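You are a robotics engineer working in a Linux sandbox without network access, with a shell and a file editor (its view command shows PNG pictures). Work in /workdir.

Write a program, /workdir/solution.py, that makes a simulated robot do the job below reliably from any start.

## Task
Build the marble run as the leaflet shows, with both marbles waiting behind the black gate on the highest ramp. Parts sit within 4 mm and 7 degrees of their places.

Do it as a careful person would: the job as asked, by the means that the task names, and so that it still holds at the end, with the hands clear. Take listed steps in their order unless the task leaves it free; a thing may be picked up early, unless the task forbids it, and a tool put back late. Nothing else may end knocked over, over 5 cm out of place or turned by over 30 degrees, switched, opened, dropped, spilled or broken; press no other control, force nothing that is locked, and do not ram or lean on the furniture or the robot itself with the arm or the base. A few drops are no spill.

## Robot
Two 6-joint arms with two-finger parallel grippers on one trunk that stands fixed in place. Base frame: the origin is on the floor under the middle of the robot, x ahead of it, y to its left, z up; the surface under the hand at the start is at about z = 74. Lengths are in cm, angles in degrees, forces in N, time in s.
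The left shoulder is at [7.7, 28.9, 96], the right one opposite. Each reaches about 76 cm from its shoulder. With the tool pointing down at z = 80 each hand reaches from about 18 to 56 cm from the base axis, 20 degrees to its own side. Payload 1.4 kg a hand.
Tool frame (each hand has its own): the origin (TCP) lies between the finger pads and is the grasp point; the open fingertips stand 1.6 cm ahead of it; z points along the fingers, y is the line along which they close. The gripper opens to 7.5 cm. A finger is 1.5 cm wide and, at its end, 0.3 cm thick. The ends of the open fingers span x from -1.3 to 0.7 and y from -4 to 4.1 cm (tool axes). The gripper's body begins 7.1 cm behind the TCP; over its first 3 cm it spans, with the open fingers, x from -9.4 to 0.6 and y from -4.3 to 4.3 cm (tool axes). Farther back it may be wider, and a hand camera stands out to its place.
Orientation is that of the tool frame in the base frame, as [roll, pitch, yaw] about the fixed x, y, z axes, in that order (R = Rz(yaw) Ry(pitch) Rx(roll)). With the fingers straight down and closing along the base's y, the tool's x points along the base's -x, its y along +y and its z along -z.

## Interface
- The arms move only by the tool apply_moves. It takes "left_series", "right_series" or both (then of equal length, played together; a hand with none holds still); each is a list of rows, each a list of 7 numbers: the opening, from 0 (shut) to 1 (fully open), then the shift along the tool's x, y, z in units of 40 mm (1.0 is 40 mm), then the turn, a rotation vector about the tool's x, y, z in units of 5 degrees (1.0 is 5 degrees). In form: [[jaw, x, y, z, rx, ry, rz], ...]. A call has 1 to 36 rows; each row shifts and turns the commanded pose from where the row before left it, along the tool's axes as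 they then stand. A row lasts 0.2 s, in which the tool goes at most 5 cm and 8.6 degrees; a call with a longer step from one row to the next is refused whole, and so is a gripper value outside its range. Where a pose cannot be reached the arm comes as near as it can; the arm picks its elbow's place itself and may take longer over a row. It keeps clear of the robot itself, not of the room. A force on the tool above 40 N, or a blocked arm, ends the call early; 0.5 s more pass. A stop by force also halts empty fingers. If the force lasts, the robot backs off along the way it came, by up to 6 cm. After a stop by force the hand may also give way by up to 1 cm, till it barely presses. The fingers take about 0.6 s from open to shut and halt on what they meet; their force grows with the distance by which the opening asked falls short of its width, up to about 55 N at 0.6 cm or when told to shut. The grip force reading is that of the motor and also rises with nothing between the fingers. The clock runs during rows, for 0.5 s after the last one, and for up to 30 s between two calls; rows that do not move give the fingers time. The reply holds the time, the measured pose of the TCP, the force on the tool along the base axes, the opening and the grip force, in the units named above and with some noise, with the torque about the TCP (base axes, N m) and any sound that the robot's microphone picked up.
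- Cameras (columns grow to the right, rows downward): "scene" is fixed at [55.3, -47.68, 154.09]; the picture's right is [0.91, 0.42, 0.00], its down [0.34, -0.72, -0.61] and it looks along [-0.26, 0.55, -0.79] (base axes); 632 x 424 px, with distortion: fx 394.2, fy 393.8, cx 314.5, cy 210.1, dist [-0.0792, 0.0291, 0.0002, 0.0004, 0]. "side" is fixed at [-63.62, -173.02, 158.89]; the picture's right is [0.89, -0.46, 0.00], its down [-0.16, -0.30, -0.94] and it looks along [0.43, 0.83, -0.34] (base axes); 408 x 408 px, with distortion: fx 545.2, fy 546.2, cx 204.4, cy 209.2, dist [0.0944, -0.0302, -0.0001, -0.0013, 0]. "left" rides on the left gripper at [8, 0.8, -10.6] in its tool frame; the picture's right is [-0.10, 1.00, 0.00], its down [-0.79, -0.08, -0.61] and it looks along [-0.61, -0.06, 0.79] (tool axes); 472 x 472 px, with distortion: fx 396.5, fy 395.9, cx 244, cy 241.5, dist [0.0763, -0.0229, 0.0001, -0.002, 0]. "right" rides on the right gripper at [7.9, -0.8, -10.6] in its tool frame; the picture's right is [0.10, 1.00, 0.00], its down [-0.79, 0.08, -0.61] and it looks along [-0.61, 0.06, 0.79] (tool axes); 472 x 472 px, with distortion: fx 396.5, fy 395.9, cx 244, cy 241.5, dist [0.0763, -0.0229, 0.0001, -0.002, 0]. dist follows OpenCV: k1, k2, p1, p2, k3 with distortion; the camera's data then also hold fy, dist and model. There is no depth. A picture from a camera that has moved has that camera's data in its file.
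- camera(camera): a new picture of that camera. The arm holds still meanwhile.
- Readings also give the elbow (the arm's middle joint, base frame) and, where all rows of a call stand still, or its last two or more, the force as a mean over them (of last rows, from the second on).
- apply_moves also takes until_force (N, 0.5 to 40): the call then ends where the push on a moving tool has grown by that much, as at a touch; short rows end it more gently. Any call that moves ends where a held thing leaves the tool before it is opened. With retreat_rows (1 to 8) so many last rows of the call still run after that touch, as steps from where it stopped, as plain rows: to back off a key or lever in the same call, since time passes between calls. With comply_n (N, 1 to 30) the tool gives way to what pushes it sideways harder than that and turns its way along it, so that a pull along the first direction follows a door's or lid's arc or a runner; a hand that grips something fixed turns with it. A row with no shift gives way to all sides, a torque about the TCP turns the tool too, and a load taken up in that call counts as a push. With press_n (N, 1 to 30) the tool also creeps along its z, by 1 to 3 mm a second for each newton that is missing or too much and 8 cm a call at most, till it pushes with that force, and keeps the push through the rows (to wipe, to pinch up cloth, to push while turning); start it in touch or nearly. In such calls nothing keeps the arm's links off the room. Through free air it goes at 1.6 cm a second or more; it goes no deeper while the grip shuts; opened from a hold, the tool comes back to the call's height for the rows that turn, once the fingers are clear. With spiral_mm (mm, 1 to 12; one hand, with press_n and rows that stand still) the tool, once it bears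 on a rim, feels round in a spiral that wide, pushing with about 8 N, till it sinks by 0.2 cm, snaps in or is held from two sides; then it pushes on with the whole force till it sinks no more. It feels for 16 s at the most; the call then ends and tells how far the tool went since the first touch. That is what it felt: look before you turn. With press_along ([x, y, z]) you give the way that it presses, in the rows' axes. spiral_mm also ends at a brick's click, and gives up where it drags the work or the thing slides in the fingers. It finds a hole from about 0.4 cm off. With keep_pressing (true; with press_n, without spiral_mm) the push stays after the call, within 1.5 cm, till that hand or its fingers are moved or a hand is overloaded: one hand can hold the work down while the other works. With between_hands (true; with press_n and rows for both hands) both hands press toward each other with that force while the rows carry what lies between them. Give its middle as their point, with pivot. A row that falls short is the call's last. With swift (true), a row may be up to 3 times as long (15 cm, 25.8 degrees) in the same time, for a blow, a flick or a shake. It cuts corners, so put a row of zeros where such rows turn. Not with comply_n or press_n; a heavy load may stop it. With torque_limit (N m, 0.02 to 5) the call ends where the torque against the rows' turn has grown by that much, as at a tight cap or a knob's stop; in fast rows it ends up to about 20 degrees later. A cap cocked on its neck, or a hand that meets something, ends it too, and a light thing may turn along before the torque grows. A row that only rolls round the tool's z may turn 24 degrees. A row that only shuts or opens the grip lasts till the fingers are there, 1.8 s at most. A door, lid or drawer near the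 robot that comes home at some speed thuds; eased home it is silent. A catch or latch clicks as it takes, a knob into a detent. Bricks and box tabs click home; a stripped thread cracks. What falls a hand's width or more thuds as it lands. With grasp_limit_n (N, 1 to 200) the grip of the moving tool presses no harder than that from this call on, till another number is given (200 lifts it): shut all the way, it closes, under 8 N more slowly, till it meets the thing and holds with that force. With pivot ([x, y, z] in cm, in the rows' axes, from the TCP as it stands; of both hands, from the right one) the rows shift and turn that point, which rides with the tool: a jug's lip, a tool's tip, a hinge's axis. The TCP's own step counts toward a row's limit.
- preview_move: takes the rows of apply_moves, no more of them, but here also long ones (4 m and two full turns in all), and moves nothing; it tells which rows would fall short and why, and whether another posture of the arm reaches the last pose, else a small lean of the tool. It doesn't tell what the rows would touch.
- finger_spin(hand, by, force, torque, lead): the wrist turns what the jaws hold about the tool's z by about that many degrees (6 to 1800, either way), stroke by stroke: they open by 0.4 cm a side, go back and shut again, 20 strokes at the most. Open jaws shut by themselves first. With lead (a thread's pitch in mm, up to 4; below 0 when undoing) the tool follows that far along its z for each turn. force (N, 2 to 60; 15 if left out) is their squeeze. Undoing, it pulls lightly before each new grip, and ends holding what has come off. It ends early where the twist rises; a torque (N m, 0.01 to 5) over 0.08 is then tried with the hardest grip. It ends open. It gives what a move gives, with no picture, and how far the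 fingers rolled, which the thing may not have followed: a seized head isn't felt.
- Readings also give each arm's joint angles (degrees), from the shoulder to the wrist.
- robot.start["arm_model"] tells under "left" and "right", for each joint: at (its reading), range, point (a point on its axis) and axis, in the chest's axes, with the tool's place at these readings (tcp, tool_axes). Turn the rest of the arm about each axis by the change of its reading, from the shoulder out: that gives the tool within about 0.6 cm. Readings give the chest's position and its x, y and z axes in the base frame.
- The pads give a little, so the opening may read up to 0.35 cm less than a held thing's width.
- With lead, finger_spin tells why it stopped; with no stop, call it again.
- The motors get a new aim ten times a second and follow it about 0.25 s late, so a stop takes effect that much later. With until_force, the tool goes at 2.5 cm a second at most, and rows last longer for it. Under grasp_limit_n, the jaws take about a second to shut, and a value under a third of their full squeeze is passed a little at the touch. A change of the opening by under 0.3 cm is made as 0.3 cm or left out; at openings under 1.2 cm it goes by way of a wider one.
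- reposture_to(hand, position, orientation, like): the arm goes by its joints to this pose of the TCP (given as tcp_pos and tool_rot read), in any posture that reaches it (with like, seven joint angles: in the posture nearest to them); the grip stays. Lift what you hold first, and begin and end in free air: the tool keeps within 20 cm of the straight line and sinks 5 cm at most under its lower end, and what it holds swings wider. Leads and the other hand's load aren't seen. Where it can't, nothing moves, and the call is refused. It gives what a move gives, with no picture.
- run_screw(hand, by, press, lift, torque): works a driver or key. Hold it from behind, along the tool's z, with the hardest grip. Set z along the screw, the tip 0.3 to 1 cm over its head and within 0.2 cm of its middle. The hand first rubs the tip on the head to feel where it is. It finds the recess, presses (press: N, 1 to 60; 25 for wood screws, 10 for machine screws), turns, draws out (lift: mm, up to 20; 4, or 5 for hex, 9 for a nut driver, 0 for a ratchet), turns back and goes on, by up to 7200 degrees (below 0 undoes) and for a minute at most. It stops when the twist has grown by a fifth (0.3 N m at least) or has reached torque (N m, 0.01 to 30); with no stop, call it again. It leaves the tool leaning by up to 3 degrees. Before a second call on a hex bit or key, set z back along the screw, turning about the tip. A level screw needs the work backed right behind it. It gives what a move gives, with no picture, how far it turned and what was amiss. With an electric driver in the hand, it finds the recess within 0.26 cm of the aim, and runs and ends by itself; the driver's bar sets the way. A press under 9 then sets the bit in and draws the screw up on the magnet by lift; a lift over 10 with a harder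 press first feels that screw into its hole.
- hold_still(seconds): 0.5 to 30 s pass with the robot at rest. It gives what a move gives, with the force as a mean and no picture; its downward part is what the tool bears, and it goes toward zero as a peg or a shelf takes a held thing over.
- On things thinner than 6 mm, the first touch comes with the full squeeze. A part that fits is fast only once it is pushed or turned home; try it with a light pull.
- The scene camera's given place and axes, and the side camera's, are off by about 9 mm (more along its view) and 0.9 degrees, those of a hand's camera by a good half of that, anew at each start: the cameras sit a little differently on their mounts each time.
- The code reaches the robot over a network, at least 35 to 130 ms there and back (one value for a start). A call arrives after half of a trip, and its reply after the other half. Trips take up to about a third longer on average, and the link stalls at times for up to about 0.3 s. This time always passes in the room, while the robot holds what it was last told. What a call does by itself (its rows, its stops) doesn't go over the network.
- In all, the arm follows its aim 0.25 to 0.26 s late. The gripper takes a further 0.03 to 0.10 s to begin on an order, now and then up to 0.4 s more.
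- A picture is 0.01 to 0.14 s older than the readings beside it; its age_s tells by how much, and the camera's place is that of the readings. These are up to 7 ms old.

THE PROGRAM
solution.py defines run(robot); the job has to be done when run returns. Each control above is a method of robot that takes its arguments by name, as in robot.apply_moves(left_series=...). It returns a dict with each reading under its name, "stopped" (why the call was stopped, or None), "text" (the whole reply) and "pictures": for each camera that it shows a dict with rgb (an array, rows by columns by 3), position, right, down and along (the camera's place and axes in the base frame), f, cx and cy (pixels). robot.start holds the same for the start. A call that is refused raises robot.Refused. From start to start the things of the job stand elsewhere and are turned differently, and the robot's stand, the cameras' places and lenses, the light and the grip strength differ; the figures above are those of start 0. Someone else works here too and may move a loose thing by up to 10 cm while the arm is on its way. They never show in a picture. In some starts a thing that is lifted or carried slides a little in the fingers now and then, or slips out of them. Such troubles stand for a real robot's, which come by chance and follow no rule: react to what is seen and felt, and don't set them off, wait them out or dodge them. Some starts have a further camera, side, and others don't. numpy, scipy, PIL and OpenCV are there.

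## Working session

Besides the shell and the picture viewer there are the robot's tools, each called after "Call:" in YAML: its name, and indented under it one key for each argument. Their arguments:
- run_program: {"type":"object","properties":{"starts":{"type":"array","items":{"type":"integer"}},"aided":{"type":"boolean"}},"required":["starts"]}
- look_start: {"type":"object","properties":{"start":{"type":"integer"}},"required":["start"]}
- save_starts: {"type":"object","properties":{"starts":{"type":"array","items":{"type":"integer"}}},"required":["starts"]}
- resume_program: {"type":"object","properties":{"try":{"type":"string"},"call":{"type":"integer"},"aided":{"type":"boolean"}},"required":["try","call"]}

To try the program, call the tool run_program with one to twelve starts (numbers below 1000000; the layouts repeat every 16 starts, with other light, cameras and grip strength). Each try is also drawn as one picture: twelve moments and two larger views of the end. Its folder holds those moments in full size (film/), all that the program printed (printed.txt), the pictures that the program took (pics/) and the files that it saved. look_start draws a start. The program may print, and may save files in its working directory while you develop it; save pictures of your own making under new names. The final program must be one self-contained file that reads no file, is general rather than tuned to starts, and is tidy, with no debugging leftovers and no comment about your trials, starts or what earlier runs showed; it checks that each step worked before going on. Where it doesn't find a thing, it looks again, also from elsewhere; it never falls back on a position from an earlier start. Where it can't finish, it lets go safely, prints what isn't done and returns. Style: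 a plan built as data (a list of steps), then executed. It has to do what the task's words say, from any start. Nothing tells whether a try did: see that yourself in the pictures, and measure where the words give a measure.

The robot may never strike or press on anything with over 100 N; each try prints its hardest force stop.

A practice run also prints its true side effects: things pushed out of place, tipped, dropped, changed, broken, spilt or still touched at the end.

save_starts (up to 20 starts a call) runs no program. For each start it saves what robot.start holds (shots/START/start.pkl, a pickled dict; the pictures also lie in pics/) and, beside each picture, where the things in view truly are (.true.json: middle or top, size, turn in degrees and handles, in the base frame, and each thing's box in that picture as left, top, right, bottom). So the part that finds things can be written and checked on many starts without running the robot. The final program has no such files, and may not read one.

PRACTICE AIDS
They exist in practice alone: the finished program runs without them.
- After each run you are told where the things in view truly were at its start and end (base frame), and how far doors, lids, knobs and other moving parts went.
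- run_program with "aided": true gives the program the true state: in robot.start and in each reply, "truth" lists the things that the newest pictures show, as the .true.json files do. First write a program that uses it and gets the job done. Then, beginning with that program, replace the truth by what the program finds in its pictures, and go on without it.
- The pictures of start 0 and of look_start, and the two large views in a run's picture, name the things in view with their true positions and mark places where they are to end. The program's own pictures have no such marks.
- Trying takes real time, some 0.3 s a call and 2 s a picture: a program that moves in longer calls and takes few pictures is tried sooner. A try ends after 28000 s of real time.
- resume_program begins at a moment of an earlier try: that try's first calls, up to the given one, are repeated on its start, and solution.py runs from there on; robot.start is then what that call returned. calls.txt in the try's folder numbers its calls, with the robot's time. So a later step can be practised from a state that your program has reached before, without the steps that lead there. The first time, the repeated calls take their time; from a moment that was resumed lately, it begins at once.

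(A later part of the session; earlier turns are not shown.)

```bash
cd /workdir && cat src/h_job.py
```

```text
# ---------------------------------------------------------------- the leaflet as data

# seat: the part's pose on what it rests on; depth: how far it goes into or over that;
# foot: the point of the part that enters first; play: how well that has to be aimed;
# let_go: where it is released, from its seat, if it is to roll there by itself.
Step = collections.namedtuple('Step', 'label part on seat depth foot play let_go', defaults=[None])


def post_and_ramp(colour):
    post, half = colour + ' post', POSTS[colour] / 2
    return [Step(post, post, 'base', SOCKETS[colour] @ flat(0, 0, half - SOCKET_DEPTH),
                 SOCKET_DEPTH + 0.1, (0, 0, -half), 0.045),
            Step('ramp on the ' + post, 'ramp', post, flat(0, 0, half - COLLAR_DEPTH),
                 COLLAR_DEPTH, (0, 0, 0), 0.045)]


def marble_step(label, x):
    seat, start = (apply(TROUGH, (along, 0, FLOOR + MARBLE + 0.01)) for along in (x, -2.0))
    return Step(label, 'marble', TOP_RAMP, pose(seat), 0, (0, 0, 0), 0.15, start - seat + 1.4 * EZ)


FLOOR, TOP_RAMP = 0.31, 'ramp on the red post'
PLAN = [Step('cup', 'cup', 'base', flat(*RING, 0), 0.42, (0, 0, 0), 0.04),
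        *post_and_ramp('blue'), *post_and_ramp('green'), *post_and_ramp('yellow'), *post_and_ramp('red'),
        Step('gate', 'gate', TOP_RAMP, pose(apply(TROUGH, (SLOT, 0, FLOOR))), 1.27, (0, 0, 0), 0.025),
        marble_step('first marble', SLOT - 0.2 - MARBLE),
        marble_step('second marble', SLOT - 0.2 - 3 * MARBLE)]


# ---------------------------------------------------------------- doing the job

MOUNT_SPREAD = (0.3, 0.3, 0.5, 0.3, 0.3, 0.3)
PATIENCE = 3                # how often a step may go wrong
HOVER = 0.45                # how far above its mouth a part is lined up


class Builder:
    def __init__(self, robot):
        self.world = World(robot)
        self.planner = Planner(self.world)
        eye = Picture(robot.start['pictures']['scene']).eye[:3, 3]
        self.parks = {arm: self.planner.park(arm, eye) for arm in self.world.arms}
        self.built = {}

    # -- getting about

    def travel(self, arm, goal, skip=()):
        legs = self.planner.way(arm, goal, skip)
        if legs is None:
            raise Trouble(f'no free way for the {arm.name} arm')
        for path, pace in legs:
            arm.follow(path, pace)

    def reach(self, arm, tool):
        q, room = arm.joints_for(tool)
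        if room < 1:
            raise Trouble(f'the {arm.name} arm cannot reach that far')
        self.travel(arm, q)

    def park(self, arm):
        if np.abs(arm.q - self.parks[arm]).max() > 3:
            self.travel(arm, self.parks[arm])

    # -- getting to know the table

    def calibrate(self, arm):
        """Learn the errors of an arm and of its camera's mount from pictures of the base."""
        world = self.world
        base, = world.named('base')
        given, doubt = base.pose, 3.0 if base.doubt > 0.5 else 0.01
        sights, views, visited = [], [], []
        for opening in (7.5, 5.0, 3.0, 6.5, 4.0, 7.5, 5.5, 7.0):
            qs = self.planner.viewpoints(arm, base.pose[:3, 3], (24, 29, 34), 3.0 if sights else 5.0)
            if sights:
                novelty = np.linalg.norm((qs[:, None] - visited) * (1, 1, 1, 1, 1, 0.5), axis=2).min(axis=1)
                q = qs[np.argsort(-novelty)[len(qs) // 8]]
            else:
                q = qs[np.argsort(np.abs(qs[:, 4:] - (90, 0)).sum(axis=1))[len(views)]]
            arm.opening = opening
            self.travel(arm, q)
            picture = world.look(arm)
            visited.append(arm.q)
            views.append((picture, finger_edges(arm.width), []))
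            fit = world.find_base(picture, 1.0 if sights else 2.0)
            if fit:
                sights.append((arm.q, inverse(picture.eye) @ fit.poses[base], fit.cover))
                base.pose = arm.calibrate(sights, given, doubt)
                arm.calibrated = len(sights) > 1
            if len(sights) == 5:
                break
        if len(sights) < 3:
            raise Trouble(f'the {arm.name} hand cannot make out the base')
        mount = arm.mount
        fit = Fit(views, lambda x: [inverse(mount @ nudge(x))] * len(views), MOUNT_SPREAD, 4000)
        arm.mount = mount @ nudge(fit.x)
        base.pose, base.doubt = arm.calibrate(sights, given, doubt), 0.3
        self.last_fit = fit

    def overlook(self, point, distance=34, nth=0):
        """A picture of a point from above, by the hand on its side if that can."""
        for arm in self.world.arms[::1 if point[1] < 0 else -1]:
            qs = self.planner.viewpoints(arm, point, (distance, distance + 6), 3.0)
            if len(qs):
                plain = np.abs(qs[:, 4:] - (90, 0)).sum(axis=1) + np.arange(len(qs))
                q = qs[plain.argmin()] if not nth else qs[self.planner.random.integers(len(qs))]
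                self.park(self.world.other(arm))
                arm.opening = 7.5
                self.travel(arm, q)
                return self.world.look(arm)
        return None

    def survey(self):
        """Find the base, the boards and the parts, and calibrate both arms."""
        world = self.world
        for arm in world.arms:
            arm.follow(np.array([arm.q, arm.q - np.eye(6)[1] * 12]), 3.0)
        for arm in world.arms:
            self.park(arm)
        scene = world.look()
        plain = [*FIXTURES, *(name for name in PARTS if name not in HOMES)]
        world.discover(scene, plain)
        self.calibrate(world.arms[0])
        self.built['base'], = world.things = world.named('base')
        world.realign(scene)
        world.discover(scene, plain)
        for arm, name, part in zip(world.arms, ('post board', 'ramp board'), ('gate', 'ramp')):
            if not arm.calibrated:
                self.calibrate(arm)
            board, = world.named(name)
            picture = self.overlook(board.centre + 3 * EZ)
            world.things.remove(board)
            world.discover(picture, [name])
            world.review(picture, [thing for thing in world.things if thing.name in PARTS])
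            world.discover(picture, [part])
            self.park(arm)
        self.search()

    def lost(self):
        return [name for name in PARTS if self.world.missing(name)]

    def search(self):
        """Look for all missing parts: with the scene camera, then from above all over the table."""
        world = self.world
        if not self.lost():
            return
        for arm in world.arms:
            self.park(arm)
        scene = world.look()
        for fallen in (False, True):
            for name in self.lost():
                for hint in world.hints(scene, name, fallen):
                    if world.missing(name):
                        self.examine(self.overlook(hint, 26), fallen)
        for nth, spot in itertools.product(range(2), TOUR):
            if self.lost():
                self.examine(self.overlook(np.array([*spot, BOARD]), 34, nth), True)

    def examine(self, picture, fallen):
        if picture:
            self.world.review(picture, [thing for thing in self.world.things if thing.name in PARTS])
            self.world.discover(picture, self.lost())
            if fallen:
                self.world.discover(picture, self.lost(), True)

    # -- close looks

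    def sight_build(self, picture, focus=None):
        """Bring the pose of the base and all on it up to date, as this hand sees it from here."""
        world, base = self.world, self.built['base']
        group = [base, *world.carried(base)]
        centre = pose((picture.arm.pose[:3, 3] + base.centre) / 2)
        for reach in (0.2, 1.0):
            freedoms = [Freedom(group, centre, reach * np.array([1, 1, 1, 1.5, 1.5, 2]))]
            if focus and focus is not base:
                freedoms.append(Freedom([focus], pose(focus.centre), (0.05, 0.05, 0.02, 0.5, 0.5, 1)))
            fit = world.refit(picture, *freedoms)
            if fit.match > 0.42:
                base.pose = fit.poses[base]
                if focus:
                    focus.pose = fit.poses[focus]
                return fit
        raise Trouble('the base is not where it was')

    def sight_held(self, picture, thing, settled=False):
        """Bring a held part's pose up to date; it may have slid or turned between the pads.

        A settled pose is given up only for one that fits clearly better.
        """
        arm, refit, before = thing.carrier, self.world.refit, thing.local
        kept = refit(picture, Freedom([thing], thing.pose, [1e-3] * 6), tries=0)
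        thing.local = arm.centred(before)
        for reach in (0.2, 0.8):
            freedom = Freedom([thing], arm.pose @ pose(PAD), (reach, 0.04, reach, 0.4, 12 * reach, 0.5))
            if picture.arm is not arm:
                freedom = Freedom([thing], pose(thing.centre), [2.5 * reach] * 3 + [8 * reach] * 3)
            fit = refit(picture, freedom)
            if fit.match > GOOD_MATCH[thing.name] * (1 if reach < 0.5 else 0.7):
                break
        else:
            if fit.count > 20:
                raise Trouble(f'the {thing.name} is not seen in the hand')
        thing.local = before
        if fit.match > kept.match + (0.08 if settled else -0.05):
            thing.pose = fit.poses[thing]
        else:
            fit = kept
        return fit

    def sight_loose(self, picture, thing):
        """Bring a part that is to be taken, and its neighbours, up to date."""
        world = self.world
        if not any(world.confirm(picture, thing, reach) for reach in (max(0.4, thing.doubt), 1.6)):
            world.forget(thing)
            world.discover(picture, [thing.name])
            raise Trouble(f'the {thing.name} is not where it was')

    # -- handling

    def approach(self, hold, thing, sight):
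        """Bring the open hand round a part, looking twice on the way, and shut it."""
        arm, grasp = hold.arm, hold.grasp
        thing.pose = thing.pose @ hold.turn
        arm.opening = grasp.opening
        away = backed if thing.carrier else withdrawn
        self.reach(arm, away(thing.pose @ grasp.tool, LOOK_BACK))
        for back in (3.0, 0.0):
            picture, expected = self.world.look(arm), thing.centre
            sight(picture, thing)
            if back:
                self.world.review(picture, [other for other in self.world.things if other is not thing
                                            and np.linalg.norm(other.centre - expected) < 14])
            path = arm.line(away(thing.pose @ grasp.tool, back))
            if (np.linalg.norm(thing.centre - expected) > 2
                    or self.world.clearance(arm, path, grasp.opening, [thing]).min() < 0.0):
                raise Trouble(f'the way to the {thing.name} is not as planned')
            arm.follow(path, 0.9 if back else 0.6)
        for _ in range(4):
            if arm.trim(thing.pose @ grasp.tool, PAD, (0.1, 0.1, 0.3), 2.5):
                break
        arm.grip(0, thing.kind.force)
        if abs(arm.width - grasp.width) > 0.35:
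            self.planner.failed[self.planner.key(arm, thing.pose @ grasp.tool)] += 1
            arm.grip(grasp.opening)
            arm.slide(away(arm.pose, LOOK_BACK))
            raise Trouble(f'the {thing.name} was not gripped as meant')
        thing.pass_to(arm)
        arm.grasp = grasp
        thing.local = arm.centred(thing.local)

    def take(self, hold, thing):
        arm = hold.arm
        self.park(self.world.other(arm))
        self.approach(hold, thing, self.sight_loose)
        arm.slide(raised(arm.pose, LIFT), 0.6)
        self.sight_held(self.world.look(arm), thing)

    def hand_over(self, hold, thing, offer):
        giver = thing.carrier
        self.park(hold.arm)
        self.travel(giver, offer)
        self.sight_held(self.world.look(giver), thing)
        self.approach(hold, thing, self.sight_held)
        giver.grip(giver.grasp.opening)
        giver.slide(backed(giver.pose, LOOK_BACK), 0.9)
        self.park(giver)
        self.sight_held(self.world.look(hold.arm), thing)

    def seat(self, step):
        """Where a step's part is let go, in the room."""
        place = self.built[step.on].pose @ step.seat
        return place if step.let_go is None else place @ pose(step.let_go)

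    def put(self, hold, thing, step):
        arm, world = hold.arm, self.world
        thing.pose = thing.pose @ inverse(hold.turn)
        arm.grasp = arm.grasp._replace(tool=hold.turn @ arm.grasp.tool)
        placing = Placing(self, thing, step)
        self.park(world.other(arm))
        self.reach(arm, placing.goal(step.depth + 3))
        placing.sight(False)
        if step.depth:
            placing.insert()
        else:
            arm.slide(placing.goal(0), 0.6)
            placing.line_up(0, False)
        arm.grip(arm.grasp.opening)
        thing.pass_to(None)
        arm.slide(withdrawn(arm.pose, LOOK_BACK), 0.7)
        self.check(world.look(arm), thing, step)

    def check(self, picture, thing, step):
        """Look whether a part that was let go sits where the leaflet shows it."""
        self.sight_build(picture)
        thing.pose = seat = self.built[step.on].pose @ step.seat
        for reach in (0.15, 0.8):
            spread = reach * np.array([1, 1, 1, 7, 7, 15])
            fit = self.world.refit(picture, Freedom([thing], pose(thing.centre), spread))
            if fit.match > GOOD_MATCH[thing.name]:
                break
        else:
            self.checked(step, fit, None)
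            self.world.forget(thing)
            raise Trouble(f'the {thing.name} is not where it was let go')
        thing.pose = fit.poses[thing]
        self.checked(step, fit, six_of(inverse(seat) @ thing.pose))
        distance, angle = gap(seat @ pose(thing.kind.middle), thing.pose @ pose(thing.kind.middle))
        if distance > 0.35 or angle > 6:
            raise Trouble(f'the {thing.name} does not sit right')
        thing.pass_to(self.built['base'])
        self.built[step.label] = thing

    def checked(self, step, fit, off):
        pass

    def work(self, step):
        """One action toward a step of the plan."""
        world = self.world
        things = [thing for thing in world.named(step.part) if thing not in self.built.values()]
        held = [thing for thing in things if thing.carrier]
        if not held:
            self.search()
            things = [thing for thing in world.named(step.part) if thing not in self.built.values()]
        routes = ((thing, self.planner.route(thing, self.seat(step), step.depth + 3))
                  for thing in held or sorted(things, key=lambda thing: -abs(thing.centre[1])))
        thing, actions = next(((thing, actions) for thing, actions in routes if actions), (None, None))
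        if not actions:
            raise Trouble(f'no way to bring a {step.part} to its place')
        verb, hold, offer = actions[0]
        if verb == 'take':
            self.take(hold, thing)
        elif verb == 'pass':
            self.hand_over(hold, thing, offer)
        else:
            self.put(hold, thing, step)

    def recover(self):
        """After trouble: note what has left the hands."""
        for arm in self.world.arms:
            for thing in self.world.carried(arm):
                if arm.width < arm.grasp.width - 0.5:
                    self.world.forget(thing)

    def carry_out(self, step):
        troubles = 0
        while step.label not in self.built:
            try:
                self.work(step)
            except Trouble as trouble:
                print(f'{step.label}: {trouble}')
                troubles += 1
                if troubles > PATIENCE:
                    raise
                self.recover()


class Placing:
    """A held part on its way into its seat, steered by the hand's camera."""

    def __init__(self, builder, thing, step):
        self.builder, self.thing, self.step, self.arm = builder, thing, step, thing.carrier
        self.bias = np.zeros(3)         # where the part seems to be, from where it is

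    def goal(self, height):
        """The tool's pose that has the part so high over its seat."""
        return pose(self.bias + height * EZ) @ self.builder.seat(self.step) @ inverse(self.thing.local)

    @property
    def foot(self):
        return apply(self.thing.local, self.step.foot)

    @property
    def height(self):
        return (apply(self.arm.pose, self.foot) - apply(self.goal(0), self.foot))[2]

    def sight(self, settled=True):
        picture = self.builder.world.look(self.arm)
        self.builder.sight_held(picture, self.thing, settled)
        self.builder.sight_build(picture, self.builder.built[self.step.on])

    def line_up(self, height, sinking):
        near = self.step.play * np.array([1, 1, 3])
        for _ in range(10):
            self.sight()
            if (sinking and self.height < height
                    or self.arm.trim(self.goal(height), self.foot, near, 1.5, sinking)):
                break

    def press(self, height):
        self.arm.slide(self.goal(height), 0.35, free=False)
        self.arm.relax()
        self.sight()

    def enter(self):
        """Line the part up just over the mouth and let it in. A rim that stops it tells its height."""
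        arm, mouth = self.arm, self.step.depth
        q, _ = arm.joints_for(self.goal(mouth))
        q[1] += HOVER / arm.chain.slopes(q, apply(self.goal(mouth), self.foot))[2, 1]
        arm.slide(arm.tool(q), 0.6)
        self.line_up(mouth, True)
        arm.sink(self.foot, max(self.height - mouth + 0.35, 0.1))
        self.press(mouth - 1.0)
        if self.height < mouth - min(0.45, mouth / 2):
            return True
        ray = apply(arm.pose, self.foot) - (arm.pose @ arm.mount)[:3, 3]
        self.bias += ray / ray[2] * np.clip(self.height - mouth, -0.3, 0.3)
        return False

    def insert(self):
        if not any(self.enter() for _ in range(6)):
            self.arm.slide(self.goal(self.step.depth + 3), 0.6)
            raise Trouble(f'the {self.thing.name} does not go in')
        for beyond in (0.4, 0.9):
            if self.height > 0.2:
                self.press(-beyond)


def run(robot):
    builder = Builder(robot)
    builder.survey()
    for step in PLAN:
        builder.carry_out(step)
    for arm in builder.world.arms:
        builder.park(arm)
```

```bash
cd /workdir && cat src/f_world.py
```

```text
# ---------------------------------------------------------------- what stands where

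FIXTURES = {'base': (26, 64, -18, 18), 'post board': (24, 58, -46, -12),    # where to look for them
            'ramp board': (24, 58, 10, 46), 'leaflet': (48, 86, -25, 25)}
PARTS = {**{colour + ' post': 1 for colour in POSTS}, 'cup': 1, 'marble': 2, 'gate': 1, 'ramp': 4}
TABLE_AREA = (12, 76, -56, 56)
TOUR = [(x, y) for y in (-28, 28, 0, -44, 44) for x in (30, 46, 62)]
STAND = [block((-10, 15), (-44, 44), (81, 87.5)), block((-7, 1), (-4, 4), (81, 170))]
GOOD_MATCH = collections.defaultdict(lambda: 0.45, {'ramp': 0.56, 'leaflet': 0.25, 'base': 0.4,
                                                    'post board': 0.3, 'ramp board': 0.3})

Freedom = collections.namedtuple('Freedom', 'things frame spread')


class Thing:
    """A part or fixture; local is its pose on its carrier (an arm or the base) or in the room."""

    def __init__(self, name, kind, place):
        self.name, self.kind, self.local, self.carrier = name, kind, place, None
        self.doubt = 1.2            # how far off its pose may be, in cm

    @property
    def pose(self):
        return self.carrier.pose @ self.local if self.carrier else self.local

    @pose.setter
    def pose(self, place):
        self.local = inverse(self.carrier.pose) @ place if self.carrier else place

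    @property
    def centre(self):
        return apply(self.pose, self.kind.middle)

    def pass_to(self, carrier):
        place, self.carrier = self.pose, carrier
        self.pose = place

    def sliding(self, reach, height=0.25, tilt=0.6):
        """The freedom to lie some cm elsewhere on the same surface."""
        yaw = min(np.degrees(reach / self.kind.radius) * 0.7, 12)
        return Freedom([self], pose(self.centre), (reach, reach, height, tilt, tilt, yaw))


class World:
    """The robot's picture of the table, and the ways to bring it up to date."""

    def __init__(self, robot):
        self.robot, self.kinds = robot, make_kinds()
        self.arms = [Arm(robot, name) for name in ('right', 'left')]
        self.things, self.mirages = [], []

    def named(self, name):
        return [thing for thing in self.things if thing.name == name]

    def carried(self, carrier):
        return [thing for thing in self.things if thing.carrier is carrier]

    def other(self, arm):
        return self.arms[arm is self.arms[0]]

    def missing(self, name):
        return PARTS.get(name, 1) - len(self.named(name))

    # -- room to move

    def distances(self, points, radii, skip):
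        """For each set of balls, the least distance to the table and the things on it."""
        out = (points[..., 2] - TABLE - radii).min(axis=1)
        low, high = points.min(axis=1), points.max(axis=1)
        for thing in self.things:
            if thing not in skip:
                place = thing.pose
                corners = apply(place, thing.kind.box.corners)
                apart = np.maximum(low - corners.max(axis=0), corners.min(axis=0) - high).max(axis=1)
                near = apart < np.minimum(out, 6) + radii.max()
                if near.any():
                    gaps = thing.kind.distance(apply(inverse(place), points[near]), radii)
                    out[near] = np.minimum(out[near], gaps.min(axis=1) - max(thing.doubt - 0.5, 0))
        return np.minimum(out, 6)

    def clearance(self, arm, qs, opening, skip=(), load=(), partner=None):
        """The least distance from the arm, in each posture, to anything else.

        load are dots on what it carries; partner is the other arm's posture, if that counts.
        """
        balls, (dots, radii) = arm.balls(qs), hand_dots(opening)
        dots = apply(arm.tool(qs), np.r_[dots, np.reshape(load, (-1, 3))])
        radii = np.r_[radii, np.zeros(len(load))]
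        skip = [*skip, *self.carried(arm)]
        gaps = [self.distances(dots, radii, skip), self.distances(balls, BALL_RADII, skip)]
        points = np.concatenate([dots[:, ::3], balls], axis=1)
        radii = np.r_[radii[::3], BALL_RADII]
        gaps += [(solid.distance(points) - radii - 0.5).min(axis=1) for solid in STAND]
        if partner is not None:
            other = self.other(arm)
            local = apply(inverse(other.tool(partner)), points)
            gaps += [(solid.distance(local) - radii).min(axis=1)
                     for solid in hand_shape(other.width, False).solids]
            gaps += [(np.linalg.norm(points - ball, axis=2) - radii - radius).min(axis=1)
                     for ball, radius in zip(other.balls(partner), BALL_RADII)]
        return np.min(gaps, axis=0)

    # -- pictures

    def look(self, arm=None):
        """A new picture from an arm's hand, or else from the scene camera."""
        name = arm.name if arm else 'scene'
        picture = Picture(self.robot.camera(camera=name)['pictures'][name])
        picture.arm = arm
        if arm:
            picture.eye = arm.pose @ arm.mount
            picture.blank(hand_shape(arm.width, True).solids, arm.pose)
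        picture.hiders = [(hand_shape(a.width, a is arm), a.pose) for a in self.arms]
        picture.hiders += [(a.shape(), np.eye(4)) for a in self.arms if a is not arm]
        if not arm:
            self.realign(picture)
        return picture

    def realign(self, picture):
        """Correct the scene camera's pose by the things whose poses are well known."""
        known = [thing for thing in self.things if thing.doubt < 0.5 and thing.name != 'ramp']
        if known:
            fit = self.refit(picture, Freedom(known, picture.eye, (0.9, 0.9, 1.3, 0.9, 0.9, 0.9)), tries=4000)
            picture.eye = known[0].pose @ inverse(fit.poses[known[0]]) @ picture.eye

    def hiders(self, picture, thing):
        """What may stand between the camera and a thing, with its pose to the camera."""
        eye, to_camera = picture.eye[:3, 3], inverse(picture.eye)
        ray = thing.centre - eye
        found = list(picture.hiders)
        for other in self.things:
            share = np.clip((other.centre - eye) @ ray / (ray @ ray), 0, 1)
            aside = np.linalg.norm(eye + share * ray - other.centre)
            if other is not thing and aside < other.kind.radius + thing.kind.radius:
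                found.append((other.kind.hider, other.pose))
        return [(shape, to_camera @ place) for shape, place in found]

    def refit(self, picture, *freedoms, tries=600):
        """Fit things to a picture within some freedoms; the result's poses are not yet taken over."""
        starts = {thing: thing.pose for freedom in freedoms for thing in freedom.things}
        to_camera = inverse(picture.eye)

        def poses(x):
            now = dict(starts)
            for (things, frame, _), six in zip(freedoms, x.reshape(-1, 6)):
                move = frame @ nudge(six) @ inverse(frame)
                now.update({thing: move @ now[thing] for thing in things})
            return now

        fit = Fit([(picture, thing.kind.shape, self.hiders(picture, thing)) for thing in starts],
                  lambda x: [to_camera @ place for place in poses(x).values()],
                  np.concatenate([freedom.spread for freedom in freedoms]), tries)
        fit.poses = poses(fit.x)
        return fit

    @staticmethod
    def enough(picture, name):
        """The match above which a thing counts as seen; the scene camera's edges are softer."""
        return GOOD_MATCH[name] * (1.0 if picture.arm else 0.6)

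    def confirm(self, picture, thing, reach):
        """Bring a loose thing's pose up to date. None if the picture shows too little of it."""
        before = thing.pose
        thing.pose = thing.kind.levelled(before)
        fit = self.refit(picture, thing.sliding(reach, *(() if picture.arm else (0.02, 0.02))))
        good = fit.match > self.enough(picture, thing.name)
        if fit.share < (0.25 if good else 0.5) or fit.count < 12:
            good = None
        thing.pose = fit.poses[thing] if good else before
        if good and picture.arm:
            thing.doubt = 0.3
        return good

    def review(self, picture, things):
        """Check the loose ones of these things against a picture; forget parts that are gone."""
        for thing in things:
            if not thing.carrier and thing.name != 'base' and picture.shows(thing.centre):
                found = self.confirm(picture, thing, max(thing.doubt, 0.4))
                if found is False and thing.name in PARTS and not self.confirm(picture, thing, 1.5):
                    self.forget(thing)

    def forget(self, thing):
        self.things.remove(thing)
        if thing.doubt > 0.5:
            self.mirages.append(thing)

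    # -- finding things

    def ground(self, point):
        """Height of the surface under a point."""
        for thing in self.things:
            if thing.name in FIXTURES and thing.name != 'leaflet':
                local = apply(inverse(thing.pose), point) * (1, 1, 0) - 0.1 * EZ
                if thing.kind.solids[0].distance(local) < 0:
                    return DECK if thing.name == 'base' else BOARD
        return TABLE

    def guesses(self, picture, name, rest):
        """The likeliest poses in a picture for a thing that lies in a certain way."""
        kind, eye = self.kinds[name], picture.eye[:3, 3]
        distance = (eye[2] - BOARD) / max(-picture.eye[2, 2], 0.5)
        shrink = max(1, round(picture.focal[0] / distance * kind.step / 1.1) / 2)
        if shrink not in picture.sweeps:
            picture.sweeps[shrink] = Sweep(picture, shrink)
        yaws, level = kind.yaws(rest), TABLE if name in FIXTURES else BOARD
        if name in FIXTURES and name != 'base':
            yaws = yaws[np.abs(wrap(yaws + 90)) < 40]
        found = picture.sweeps[shrink].best(kind.shape, raised(rest, level), yaws,
                                            FIXTURES.get(name, TABLE_AREA), kind.step, 14)
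        for _, place in found:
            ray = apply(place, kind.middle) - eye
            for height in (DECK, BOARD, TABLE)[2 * (name in FIXTURES):]:
                moved = pose(ray * (height - level) / ray[2]) @ place
                if self.ground(apply(moved, kind.middle)) >= height:
                    break
            yield moved

    def find_base(self, picture, rough):
        """The base's fit to a hand camera's picture whose own pose is only roughly known."""
        base, = self.named('base')
        place, spread = base.pose, rough * np.array([0.7, 0.7, 0.5, 1.2, 1.2, 1.2])
        best = self.refit(picture, Freedom([base], pose(place[:3, 3]), spread), tries=3000)
        if best.match < 0.6:
            for base.pose in itertools.islice(self.guesses(picture, 'base', base.kind.rests[0]), 6):
                fit = self.refit(picture, Freedom([base], pose(base.pose[:3, 3]), spread), tries=1500)
                best = max(best, fit, key=lambda fit: fit.score)
            base.pose = place
        return best if best.match > GOOD_MATCH['base'] and best.count > 120 else None

    def crowded(self, thing):
        """Whether a newly seen thing would take up the room of a known one."""
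        for other in self.things:
            if (thing.name in PARTS) == (other.name in PARTS) or other.name == 'leaflet':
                for a, b in ((thing, other), (other, thing)):
                    dots = apply(inverse(a.pose) @ b.pose, np.r_[b.kind.dots, [b.kind.middle]])
                    body = a.kind.hull if a.name == b.name else a.kind
                    if body.distance(dots).min() < -0.7 * max(a.doubt, b.doubt):
                        return True
        return any(thing.name == other.name and np.linalg.norm(thing.centre - other.centre) < 1.5
                   for other in self.mirages)

    def adopt(self, picture, name, places, expected=False):
        """Take the best-fitting of these poses for missing things of a kind."""
        found = []
        for place in places:
            thing = Thing(name, self.kinds[name], place)
            if picture.shows(thing.centre) and not self.crowded(thing):
                freedom = thing.sliding(max(0.6, thing.kind.step), *(() if picture.arm else (0.02, 0.02)))
                fit = self.refit(picture, freedom, tries=300)
                least = self.enough(picture, name) * (0.7 if expected and name != 'ramp' else 1)
                if fit.match > least and fit.share > 0.45 and fit.count > 20:
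                    thing.pose, thing.doubt = fit.poses[thing], 0.5 if picture.arm else 1.2
                    found.append(((fit.match - 0.12) * fit.share, thing))
        for _, thing in sorted(found, key=lambda item: -item[0]):
            if self.missing(name) and not self.crowded(thing):
                self.things.append(thing)

    def hints(self, picture, name, fallen):
        """The few places in a picture that look most like a missing part."""
        rests, found = self.kinds[name].rests, []
        for rest in rests[1:] if fallen else rests[:1]:
            for place in self.guesses(picture, name, rest):
                thing = Thing(name, self.kinds[name], place)
                if not self.crowded(thing):
                    fit = self.refit(picture, thing.sliding(0.6, 0.02, 0.02), tries=300)
                    found.append(((fit.match - 0.12) * fit.share, thing.centre))
        places = []
        for score, place in sorted(found, key=lambda item: -item[0]):
            if score > 0.1 and all(np.linalg.norm(place - other) > 8 for other in places):
                places.append(place)
        return places[:2]

    def discover(self, picture, names, fallen=False):
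        """Search a picture for missing things: at home on their boards, upright, or any way up."""
        for name in names:
            board, homes = HOMES.get(name, ('', []))
            for board in self.named(board) if self.missing(name) else ():
                self.adopt(picture, name, [board.pose @ home for home in homes], True)
            rests = self.kinds[name].rests
            if self.missing(name):
                places = [place for rest in (rests if fallen else rests[:1])
                          for place in self.guesses(picture, name, rest)]
                self.adopt(picture, name, places)
```

```bash
cd /workdir && cat src/b_vision.py
```

```text
# ---------------------------------------------------------------- vision

def ramp_up(x, low, high):
    return np.clip((x - low) / (high - low), 0, 1)


def tint_of(rgb, name):
    """How surely (0 to 1) white-balanced pixels have the named colour."""
    total = rgb.sum(axis=-1) + 12
    r, g, b = np.moveaxis(rgb, -1, 0) / total
    if name == 'red':
        return ramp_up(r - g, 0.13, 0.22) * ramp_up(r - g - 4.5 * (g - b), -0.08, 0.06)
    if name == 'orange':
        return (ramp_up(r - g - (g - b), 0.03, 0.10)
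                * ramp_up(r - g - 5.5 * (g - b), 0.06, -0.06))
    if name == 'yellow':
        return ramp_up((g - b) - (r - g), 0.11, 0.18) * ramp_up(r - g, -0.04, 0.0)
    if name == 'green':
        return ramp_up(g - r, 0.05, 0.12) * ramp_up(g - b - 0.3 * (g - r), -0.01, 0.04)
    if name == 'teal':
        return (ramp_up(np.minimum(g, b) - r, 0.08, 0.16)
                * ramp_up(np.abs(g - b) - 0.3 * (g - r), 0.04, -0.01))
    if name == 'blue':
        return ramp_up(b - g, 0.07, 0.13) * ramp_up(b - g - 0.9 * (g - r), -0.03, 0.03)
    if name == 'wood':
        return ramp_up(r - b, 0.05, 0.10) * ramp_up((g - b) - (r - g), -0.10, -0.04)
    if name == 'white':
        return ramp_up(r - b, 0.14, 0.07) * ramp_up(total, 150, 260)
    return ramp_up(total, 190, 110) * ramp_up(np.abs(r - b), 0.22, 0.12)      # black


class Picture:
    """A camera picture; eye is the camera's pose (right, down, along) in the room."""

    def __init__(self, data):
        rgb = np.asarray(data['rgb'], np.float32)
        self.size = np.array(rgb.shape[1::-1])
        self.rgb = cv2.GaussianBlur(rgb * self.balance(rgb), (0, 0), 0.6)
        self.focal = np.array([data['f'], data.get('fy', data['f'])])
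        self.centre = np.array([data['cx'], data['cy']])
        self.dist = np.asarray(data.get('dist', np.zeros(5)), float)
        axes = Rotation.from_matrix(np.c_[data['right'], data['down'], data['along']])
        self.eye = pose(data['position'], axes.as_matrix())
        self.arm, self.sweeps = None, {}
        self.hiders = []                    # shapes of the robot itself, with their poses
        self.mask = np.zeros(rgb.shape[:2], np.float32)         # 1 on the camera's own fingers

    @staticmethod
    def balance(rgb):
        """Gains that make the nearly grey things in the picture grey."""
        pixels = rgb[::4, ::4].reshape(-1, 3)
        gains = np.ones(3, np.float32)
        for spread in (0.25, 0.18):
            now = pixels * gains
            top = now.max(axis=1)
            grey = (top > 55) & (pixels.max(axis=1) < 245) & (np.ptp(now, axis=1) < spread * top)
            if grey.sum() > 200:
                mean = np.median(pixels[grey] / pixels[grey].mean(axis=1, keepdims=True), axis=0)
                gains = np.clip(np.float32([1.0, 1.01, 0.97]) / mean, 0.88, 1.14)
        return gains

    def pixels(self, points):
        """Pixels of points given in the camera's frame."""
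        xy = points[..., :2] / np.maximum(points[..., 2:], 0.5)
        x, y = xy[..., 0], xy[..., 1]
        k1, k2, p1, p2, _ = self.dist
        r2 = np.minimum(x * x + y * y, 1.3)
        grow = 1 + r2 * (k1 + k2 * r2)
        bent = np.stack([x * grow + 2 * p1 * x * y + p2 * (r2 + 2 * x * x),
                         y * grow + 2 * p2 * x * y + p1 * (r2 + 2 * y * y)], axis=-1)
        return bent * self.focal + self.centre

    def project(self, points):
        return self.pixels(apply(inverse(self.eye), points))

    def shows(self, points):
        ahead = apply(inverse(self.eye), points)
        return self.inside(self.pixels(ahead)) & (ahead[..., 2] > 2)

    def blank(self, solids, place):
        """Mask the camera's own hand, with a few pixels to spare."""
        for solid in solids:
            dots = [np.linspace(a, b, 4) for a, b in itertools.combinations(solid.corners, 2)]
            pixels = self.project(apply(place, np.concatenate(dots)))
            cv2.fillConvexPoly(self.mask, cv2.convexHull(np.rint(pixels).astype(np.int32)), 1)
        self.mask = cv2.dilate(self.mask, np.ones((9, 9)))

    def masks(self, points):
        """Which points, given in the camera's frame, lie behind the masked hand."""
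        return (self.sample(self.pixels(points), self.mask) > 0.5) & (points[:, 2] > 16)

    def straightened(self, shrink):
        """The picture and its mask made smaller and free of distortion, and their camera matrix."""
        (fx, fy), (cx, cy) = self.focal, self.centre
        matrix = np.array([[fx, 0, cx], [0, fy, cy], [0, 0, 1]])
        small = np.diag([1 / shrink, 1 / shrink, 1]) @ matrix
        size = tuple(int(n / shrink) for n in self.size)
        grid = cv2.initUndistortRectifyMap(matrix, self.dist, None, small, size, cv2.CV_32FC1)
        soft = cv2.GaussianBlur(self.rgb, (0, 0), 0.45 * shrink) if shrink > 1.2 else self.rgb
        return (cv2.remap(soft, *grid, cv2.INTER_LINEAR, borderMode=cv2.BORDER_REPLICATE),
                cv2.remap(self.mask, *grid, cv2.INTER_LINEAR), small)

    def inside(self, pixels, border=2):
        return ((pixels >= border) & (pixels <= self.size - 1 - border)).all(axis=-1)

    def sample(self, pixels, image=None):
        grid = np.asarray(pixels, np.float32)
        rows = grid.reshape(len(grid), -1, 2)
        values = cv2.remap(self.rgb if image is None else image, rows, None, cv2.INTER_LINEAR,
                           borderMode=cv2.BORDER_REPLICATE)
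        return values.reshape(grid.shape[:-1] + values.shape[2:])


class Shape:
    """A body made of solids, with sample points along its edges.

    Each sample has a place, a tangent, the normals of the two faces that meet there, a
    kind and the body's colour there. A faint edge shows only where it is part of the outline.
    """
    OUTER, INNER, FAINT = range(3)

    def __init__(self, solids=(), tint='', step=0.25, rounding=0.0):
        self.solids, self.step, self.rounding = [], step, rounding
        self.rows, self.kinds, self.tints = np.zeros((0, 4, 3)), np.zeros(0, int), np.zeros(0, 'U8')
        self.add(solids, tint)

    def add_samples(self, rows, kind, tint):
        rows = np.asarray(rows, float).reshape(-1, 4, 3)
        self.rows = np.concatenate([self.rows, rows])
        self.kinds = np.r_[self.kinds, np.full(len(rows), kind)]
        self.tints = np.r_[self.tints, np.full(len(rows), tint, 'U8')]

    def along(self, a, b):
        a, b = a + self.rounding * unit(b - a), b + self.rounding * unit(a - b)
        count = max(1, round(np.linalg.norm(b - a) / self.step))
        return a + np.outer((np.arange(count) + 0.5) / count, b - a)

    def add(self, solids, tint):
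        self.solids += solids
        quadrants = np.array([(-1, -1), (1, -1), (-1, 1), (1, 1)])
        for solid in solids:
            for a, b, n1, n2 in solid.edges():
                points = self.along(a, b)
                probes = points[:, None] + 0.02 * quadrants @ [n1, n2]
                filled = np.any([s.distance(probes) < 0 for s in self.solids], axis=0)
                for point, fill in zip(points, filled):
                    if fill.sum() == 1:
                        self.add_samples([point, unit(b - a), n1, n2], self.OUTER, tint)
                    elif fill.sum() == 3:
                        s1, s2 = quadrants[fill.argmin()]
                        self.add_samples([point, unit(b - a), s1 * n1, s2 * n2], self.INNER, tint)

    def add_circle(self, radius, z, up, out, kind, tint, at=(0, 0)):
        """The round edge between a face that looks up or down and one that looks out or in."""
        for point in circle(radius, z, round(2 * np.pi * radius / self.step), at):
            away = unit(point - (*at, z))
            self.add_samples([point, np.cross(EZ, away), up * EZ, out * away], kind, tint)

    def add_square(self, half, z, up, out, kind, tint, at=(0, 0)):
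        for away in (EX, EY, -EX, -EY):
            middle, side = (*at, z) + half * away, np.cross(EZ, away)
            for point in self.along(middle - 0.95 * half * side, middle + 0.95 * half * side):
                self.add_samples([point, side, up * EZ, out * away], kind, tint)

    def samples(self, eye):
        return self.rows, self.kinds, self.tints

    def hides(self, eye, points):
        hidden = np.zeros(len(points), bool)
        rays = unit(points - eye)
        for solid in self.solids:
            to = solid.middle - eye
            near = np.flatnonzero(to @ to - (rays @ to) ** 2 < solid.radius ** 2)
            if len(near):
                hidden[near] |= solid.blocks(eye, points[near])
        return hidden


class Round(Shape):
    """A ball, or a drum of some height about the z axis: its outline goes with the viewpoint."""

    def __init__(self, radius, height, tint, step):
        super().__init__(step=step)
        self.radius, self.height, self.tint = radius, height, tint
        if height:
            rings = [circle(radius, z) for z in (0, height)]
        else:
            rings = [circle(radius * math.cos(a), radius * math.sin(a), 8)
                     for a in np.radians([-70, -25, 25, 70])]
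        self.solids = [Solid(np.concatenate(rings))]

    def samples(self, eye):
        toward = eye * (1, 1, 0) if self.height else eye
        near = min(self.radius / max(np.linalg.norm(toward), 1e-6), 1)
        ahead = unit(toward)
        side = unit(np.cross(ahead, EZ + 1e-6))
        if self.height:
            heights = self.along(0 * EZ, self.height * EZ)
            sides = np.repeat([side, -side], len(heights), axis=0)
            middles = np.tile(heights, (2, 1))
        else:
            ring = circle(1, 0, round(2 * np.pi * self.radius / self.step))
            sides, middles = ring[:, :2] @ [side, np.cross(ahead, side)], 0
        out = near * ahead + math.sqrt(1 - near ** 2) * sides
        rows = np.stack([middles + self.radius * out, np.cross(ahead, sides), out, out], axis=1)
        return (np.concatenate([self.rows, rows]), np.r_[self.kinds, [self.OUTER] * len(rows)],
                np.r_[self.tints, [self.tint] * len(rows)])


def tint_fit(name, rim, within, beyond):
    """How well the colours on the two sides of an edge suit a body of that colour."""
    outer = within * (1 - (0 if name == 'wood' else 0.8) * beyond)
    return 0.08 + 0.92 * np.where(rim, outer, np.minimum(within, beyond))


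class Outline:
    """The edges of a shape that a picture shows when the shape has a given pose to its camera."""

    def __init__(self, picture, shape, seen, hiders=(), whole_view=False):
        self.picture = picture
        eye = inverse(seen)[:3, 3]
        rows, kinds, tints = shape.samples(eye)
        point, tangent, n1, n2 = np.moveaxis(rows, 1, 0)
        ahead, ray = apply(seen, point), unit(point - eye)
        self.whole = ~shape.hides(eye, point + 0.03 * (n1 + n2))
        self.whole &= (kinds != Shape.FAINT) | (dot(ray, n1) * dot(ray, n2) < 0)
        keep = (picture.inside(picture.pixels(ahead)) & ~picture.masks(ahead)) | whole_view
        keep &= self.whole & (ahead[:, 2] > 2) & (np.abs(dot(ray, tangent)) < 0.98)
        for other, other_seen in hiders:
            to_other = inverse(other_seen) @ seen
            keep[keep] = ~other.hides(apply(to_other, eye),
                                      apply(to_other, (point + 0.08 * (n1 + n2))[keep]))
        point, tangent, n1, n2 = np.moveaxis(rows[keep], 1, 0)
        ray, self.kinds, self.tints = ray[keep], kinds[keep], tints[keep]
        across = unit(np.cross(ray, tangent))
        across *= np.sign(dot(across, n1 + n2) + 1e-9)[:, None]
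        self.rim = (np.maximum(dot(ray, n1), dot(ray, n2)) > -0.02) & (self.kinds != Shape.INNER)
        rounding = shape.rounding * (self.kinds == Shape.OUTER) * (dot(n1, n2) < 0.5)
        bulge = np.where(self.rim[:, None], across, unit(n1 + n2))
        self.points = point + rounding[:, None] * (bulge - n1 - n2)
        self.pixels, along, out = (picture.pixels(apply(seen, self.points + 0.01 * way))
                                   for way in (0, tangent, across))
        normal = unit(along - self.pixels)[:, ::-1] * (1, -1)
        self.normals = normal * np.sign(dot(normal, out - self.pixels) + 1e-12)[:, None]
        # Of two faces that both show, the one that looks more upward is the brighter.
        up = (picture.eye @ seen)[2, :3]
        side = np.sign(dot(n1 - n2, across)) * np.where(self.kinds == Shape.INNER, -1, 1)
        lift = (n1 - n2) @ up
        self.brighter = np.where(~self.rim & (np.abs(lift) > 0.6), side * np.sign(lift), 0)
        self.brighter[self.rim & (self.tints == 'white')] = -1
        self.weights = np.where(self.kinds == Shape.INNER, 0.4, 1.0)

    def __len__(self):
        return len(self.points)

    def search(self, reach):
        """Find the steps in the picture up to reach pixels to either side of each sample."""
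        self.reach = reach
        steps = np.arange(-reach - 3, reach + 4)
        line = self.pixels[:, None] + steps[:, None] * self.normals[:, None]
        run = 1.5 * self.normals[:, None, ::-1] * (1, -1)
        left, middle, right = (self.picture.sample(line + k * run) for k in (-1, 0, 1))
        colour = (left + middle + right) / 3
        slope = (colour[:, 2:] - colour[:, :-2]) / 2
        size = np.sqrt((slope ** 2).mean(axis=2))
        askew = np.sqrt((((right - left) / 3)[:, 3:-3] ** 2).mean(axis=2))
        before, here, after = size[:, 1:-3], size[:, 2:-2], size[:, 3:-1]
        peak = (here > before) & (here >= after)
        self.offsets = steps[3:-3] + peak * 0.5 * (after - before) / (2 * here - before - after + 1e-6)
        floor = 1.2 + 0.016 * colour[:, 3:-3].mean(axis=2)
        strength = peak * here ** 2 / (here ** 2 + floor ** 2 + 4 * askew ** 2)
        strength *= self.picture.inside(line[:, 3:-3], 1)
        rising = np.sign(slope[:, 2:-2].sum(axis=2))
        strength *= np.where(rising * self.brighter[:, None] < 0, 0.3, 1)
        for name in set(self.tints) - {''}:
            mine = self.tints == name
            tint = tint_of(colour[mine], name)
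            within = np.maximum(tint[:, :-6], tint[:, 1:-5])
            strength[mine] *= tint_fit(name, self.rim[mine, None], within, tint[:, 6:])
        self.strength = strength

    def shifts(self, seen):
        """How far each sample has moved across its edge, in pixels, at another pose."""
        moved = self.picture.pixels(apply(seen, self.points)) - self.pixels
        return dot(moved, self.normals)


class Fit:
    """Poses of shapes fitted to the edges in pictures.

    views is a list of (picture, shape, hiders); seen(x) gives, for parameters x, each shape's
    pose in its camera's frame. The parameters start at zero and have the given spread.
    """

    def __init__(self, views, seen, spread, tries=1500):
        self.views, self.seen = views, seen
        self.spread = np.asarray(spread, float)
        self.x = np.zeros(len(self.spread))
        self.match, self.count, self.share, self.score = 0.0, 0, 0.0, 0.0
        self.cover = np.diag(self.spread ** 2)
        if self.trace(None):
            if tries:
                self.x = self.explore(tries)
            for reach in (5, 3):
                if self.trace(reach):
                    self.x = self.x + self.settle(np.zeros(len(self.x)), (1.5, 1.0, 0.8, 0.8, 0.8))
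            if self.trace(3):
                self.judge()

    def trace(self, reach):
        now = self.seen(self.x)
        self.outlines = [Outline(picture, shape, seen, hiders)
                         for (picture, shape, hiders), seen in zip(self.views, now)]
        if sum(map(len, self.outlines)) < 8:
            return False
        columns = []
        for step in np.diag(self.spread * 1e-3):
            moved = self.seen(self.x + step)
            columns.append(np.concatenate([o.shifts(m) for o, m in zip(self.outlines, moved)]))
        self.slopes = np.array(columns).T * 1e3              # pixels for each spread
        if reach is None:
            usual = np.percentile(np.linalg.norm(self.slopes, axis=1), 85)
            reach = int(np.clip(2.5 * usual, 4, 45))
        shown = [o for o in self.outlines if len(o)]
        for outline in shown:
            outline.search(reach)
        self.reach = reach
        self.offsets, self.strength, self.weights = (
            np.concatenate([getattr(o, name) for o in shown])
            for name in ('offsets', 'strength', 'weights'))
        return True

    def nearness(self, z, width):
        miss = self.offsets - (self.slopes @ z)[:, None]
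        return self.strength * np.exp(-0.5 * (miss / width) ** 2)

    def settle(self, z, widths):
        """Least squares toward the nearest strong edges; z is in units of the spread."""
        start = self.x / self.spread
        for width in widths:
            near = self.nearness(z, width) ** 2
            total = near.sum(axis=1) + 1e-9
            aim = (near * self.offsets).sum(axis=1) / total
            weight = self.weights * total / (total + 0.1) / (2 * width ** 2)
            self.firmness = (self.slopes.T * weight) @ self.slopes + np.eye(len(z))
            z = np.linalg.solve(self.firmness, self.slopes.T @ (weight * aim) - start)
        return z * self.spread

    def explore(self, tries):
        """The best of many random poses within the spread, each narrowed down."""
        random = np.random.default_rng(0)
        some = random.permutation(len(self.slopes))[:260]
        slopes, strength = self.slopes[some], self.strength[some] * self.weights[some, None]
        rows = np.arange(len(some))
        crowd = random.normal(size=(tries, len(self.x)))
        crowd[0] = 0
        widths = [w for w in (5.0, 3.0, 1.8, 1.1) if w <= max(self.reach / 5, 1.1)]
        for width in widths:
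            bell = np.exp(-0.5 * (np.arange(-12, 13) / width) ** 2) - 1
            field = ndimage.grey_dilation(strength, structure=bell[None], mode='constant')
            field = np.pad(np.maximum(field, 0), ((0, 0), (1, 1)))
            field[:, 1:-1] -= 0.7 * field[:, 1:-1].mean(axis=1, keepdims=True)
            firm = slopes.T @ slopes / len(some) / width ** 2 + 3 * np.eye(len(self.x))
            scatter = np.linalg.cholesky(np.linalg.inv(firm)).T * 0.5
            for _ in range(2):
                index = np.clip(np.rint(crowd @ slopes.T) + self.reach + 1, 0, field.shape[1] - 1)
                score = field[rows, index.astype(int)].mean(axis=1) - 0.003 * (crowd ** 2).sum(axis=1)
                best = self.distinct(crowd[np.argsort(-score)[:200]], slopes, width, 24)
                crowd = np.repeat(best, tries // 40, axis=0)
                crowd = np.r_[best, crowd + random.normal(size=crowd.shape) @ scatter]
        ends = [self.settle(z, (2.0, 1.5, 1.0, 1.0)) / self.spread for z in best[:10]]
        scores = [np.average(self.nearness(z, 0.9).max(axis=1), weights=self.weights)
                  - 0.003 * z @ z for z in ends]
        return ends[int(np.argmax(scores))] * self.spread

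    @staticmethod
    def distinct(crowd, slopes, width, count):
        shifts = crowd @ slopes[:60].T
        free, chosen = np.ones(len(crowd), bool), []
        while free.any() and len(chosen) < count:
            chosen.append(free.argmax())
            free &= ((shifts - shifts[chosen[-1]]) ** 2).mean(axis=1) > (0.7 * width) ** 2
        return crowd[chosen]

    def judge(self):
        near = self.nearness(np.zeros(len(self.x)), 1.0).max(axis=1)
        self.match, self.count = np.average(near, weights=self.weights), len(near)
        self.score = float(self.weights @ (near - 0.25))
        self.share = self.count / max(1, sum(o.whole.sum() for o in self.outlines))
        ends = np.cumsum([len(o) for o in self.outlines])
        self.hits = np.split(near, ends[:-1])
        self.settle(np.zeros(len(self.x)), (0.8,))
        self.cover = np.linalg.inv(self.firmness) * np.outer(self.spread, self.spread)


class Sweep:
    """A search through one picture for shapes that rest somewhere on a level surface."""

    def __init__(self, picture, shrink):
        self.picture = picture
        self.image, self.mask, self.matrix = picture.straightened(shrink)
        self.slope = [cv2.Sobel(self.image, -1, *axis, scale=1 / 8) for axis in ((1, 0), (0, 1))]
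        self.floor = 1.5 + 0.025 * self.image.mean(axis=2)
        self.maps, self.tints = {}, {}

    def answer(self, way, tint, rim, brighter):
        """A map of how well each pixel suits an edge whose normal points one of 16 ways."""
        key = way, tint, rim, brighter
        if key not in self.maps:
            c, s = math.cos(way * np.pi / 8), math.sin(way * np.pi / 8)
            across, askew = c * self.slope[0] + s * self.slope[1], c * self.slope[1] - s * self.slope[0]
            power, stray = (cv2.transform(v * v, np.full((1, 3), 1 / 3)) for v in (across, askew))
            strength = power / (power + self.floor ** 2 + 6 * stray)
            if brighter:
                strength *= np.where(across[..., 1] * brighter < 0, np.float32(0.2), np.float32(1))
            if tint:
                if tint not in self.tints:
                    self.tints[tint] = tint_of(self.image, tint).astype(np.float32)
                within, beyond = (cv2.warpAffine(self.tints[tint], np.float32([[1, 0, k * c], [0, 1, k * s]]),
                                                 strength.shape[::-1]) for k in (1.2, -2))
                strength *= tint_fit(tint, rim, within, beyond)
            strength = cv2.GaussianBlur(cv2.dilate(strength, np.ones((3, 3))), (0, 0), 0.7)
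            self.maps[key] = np.where(self.mask > 0.3, np.float32(0.1),
                                      strength - 0.5 * cv2.blur(strength, (15, 15)))
        return self.maps[key]

    def scores(self, shape, placed, step, cells):
        """How well the shape suits the picture on a grid of places round the given pose."""
        to_camera = inverse(self.picture.eye)
        outline = Outline(self.picture, shape, to_camera @ placed, whole_view=True)
        some = np.unique(np.linspace(0, len(outline) - 1, min(len(outline), 70)).astype(int))
        corner = pose((-step * (cells // 2), -step * (cells // 2), 0)) @ placed
        starts = apply(to_camera @ corner, outline.points[some]) @ self.matrix.T
        grid = self.matrix @ to_camera[:3, :3] * step
        ways = np.rint(np.arctan2(*outline.normals[some].T[::-1]) * 8 / np.pi).astype(int) % 16
        total = np.zeros((cells, cells), np.float32)
        for i, start, way in zip(some, starts, ways):
            grid[:, 2] = start
            answer = self.answer(way, outline.tints[i], outline.rim[i], outline.brighter[i])
            total += outline.weights[i] * cv2.warpPerspective(
                answer, grid, (cells, cells), flags=cv2.INTER_NEAREST | cv2.WARP_INVERSE_MAP)
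        return total / max(outline.weights[some].sum(), 6)

    def best(self, shape, lying, yaws, area, step, count):
        """The likeliest poses with their scores. area is (x0, x1, y0, y1)."""
        x0, x1, y0, y1 = area
        middle = np.array([(x0 + x1) / 2, (y0 + y1) / 2, lying[2, 3]])
        width = 0.4 * np.linalg.norm(middle - self.picture.eye[:3, 3])
        width = min(width, max(x1 - x0, y1 - y0))
        cells = 2 * math.ceil(width / step / 2) + 1
        found = []
        for x, y in itertools.product(*(low + width * (np.arange(math.ceil((high - low) / width)) + 0.5)
                                        for low, high in ((x0, x1), (y0, y1)))):
            corners = np.array([x, y, middle[2]]) + circle(width * 0.6, 0, 8)
            if not self.picture.shows(corners).any():
                continue
            stack = np.array([self.scores(shape, flat(x, y, 0, yaw) @ lying, step, cells) for yaw in yaws])
            size = (min(len(yaws), 5), 5, 5)
            peaks = np.argwhere(stack == ndimage.maximum_filter(stack, size, mode=('wrap', 'nearest', 'nearest')))
            for k, j, i in peaks[np.argsort(-stack[tuple(peaks.T)])[:count]]:
                at = np.array([x, y]) + step * (np.array([i, j]) - cells // 2)
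                if at[0] <= x1 and at[1] <= y1:
                    found.append((stack[k, j, i], flat(*at, 0, yaws[k]) @ lying))
        return sorted(found, key=lambda item: -item[0])[:count]
```

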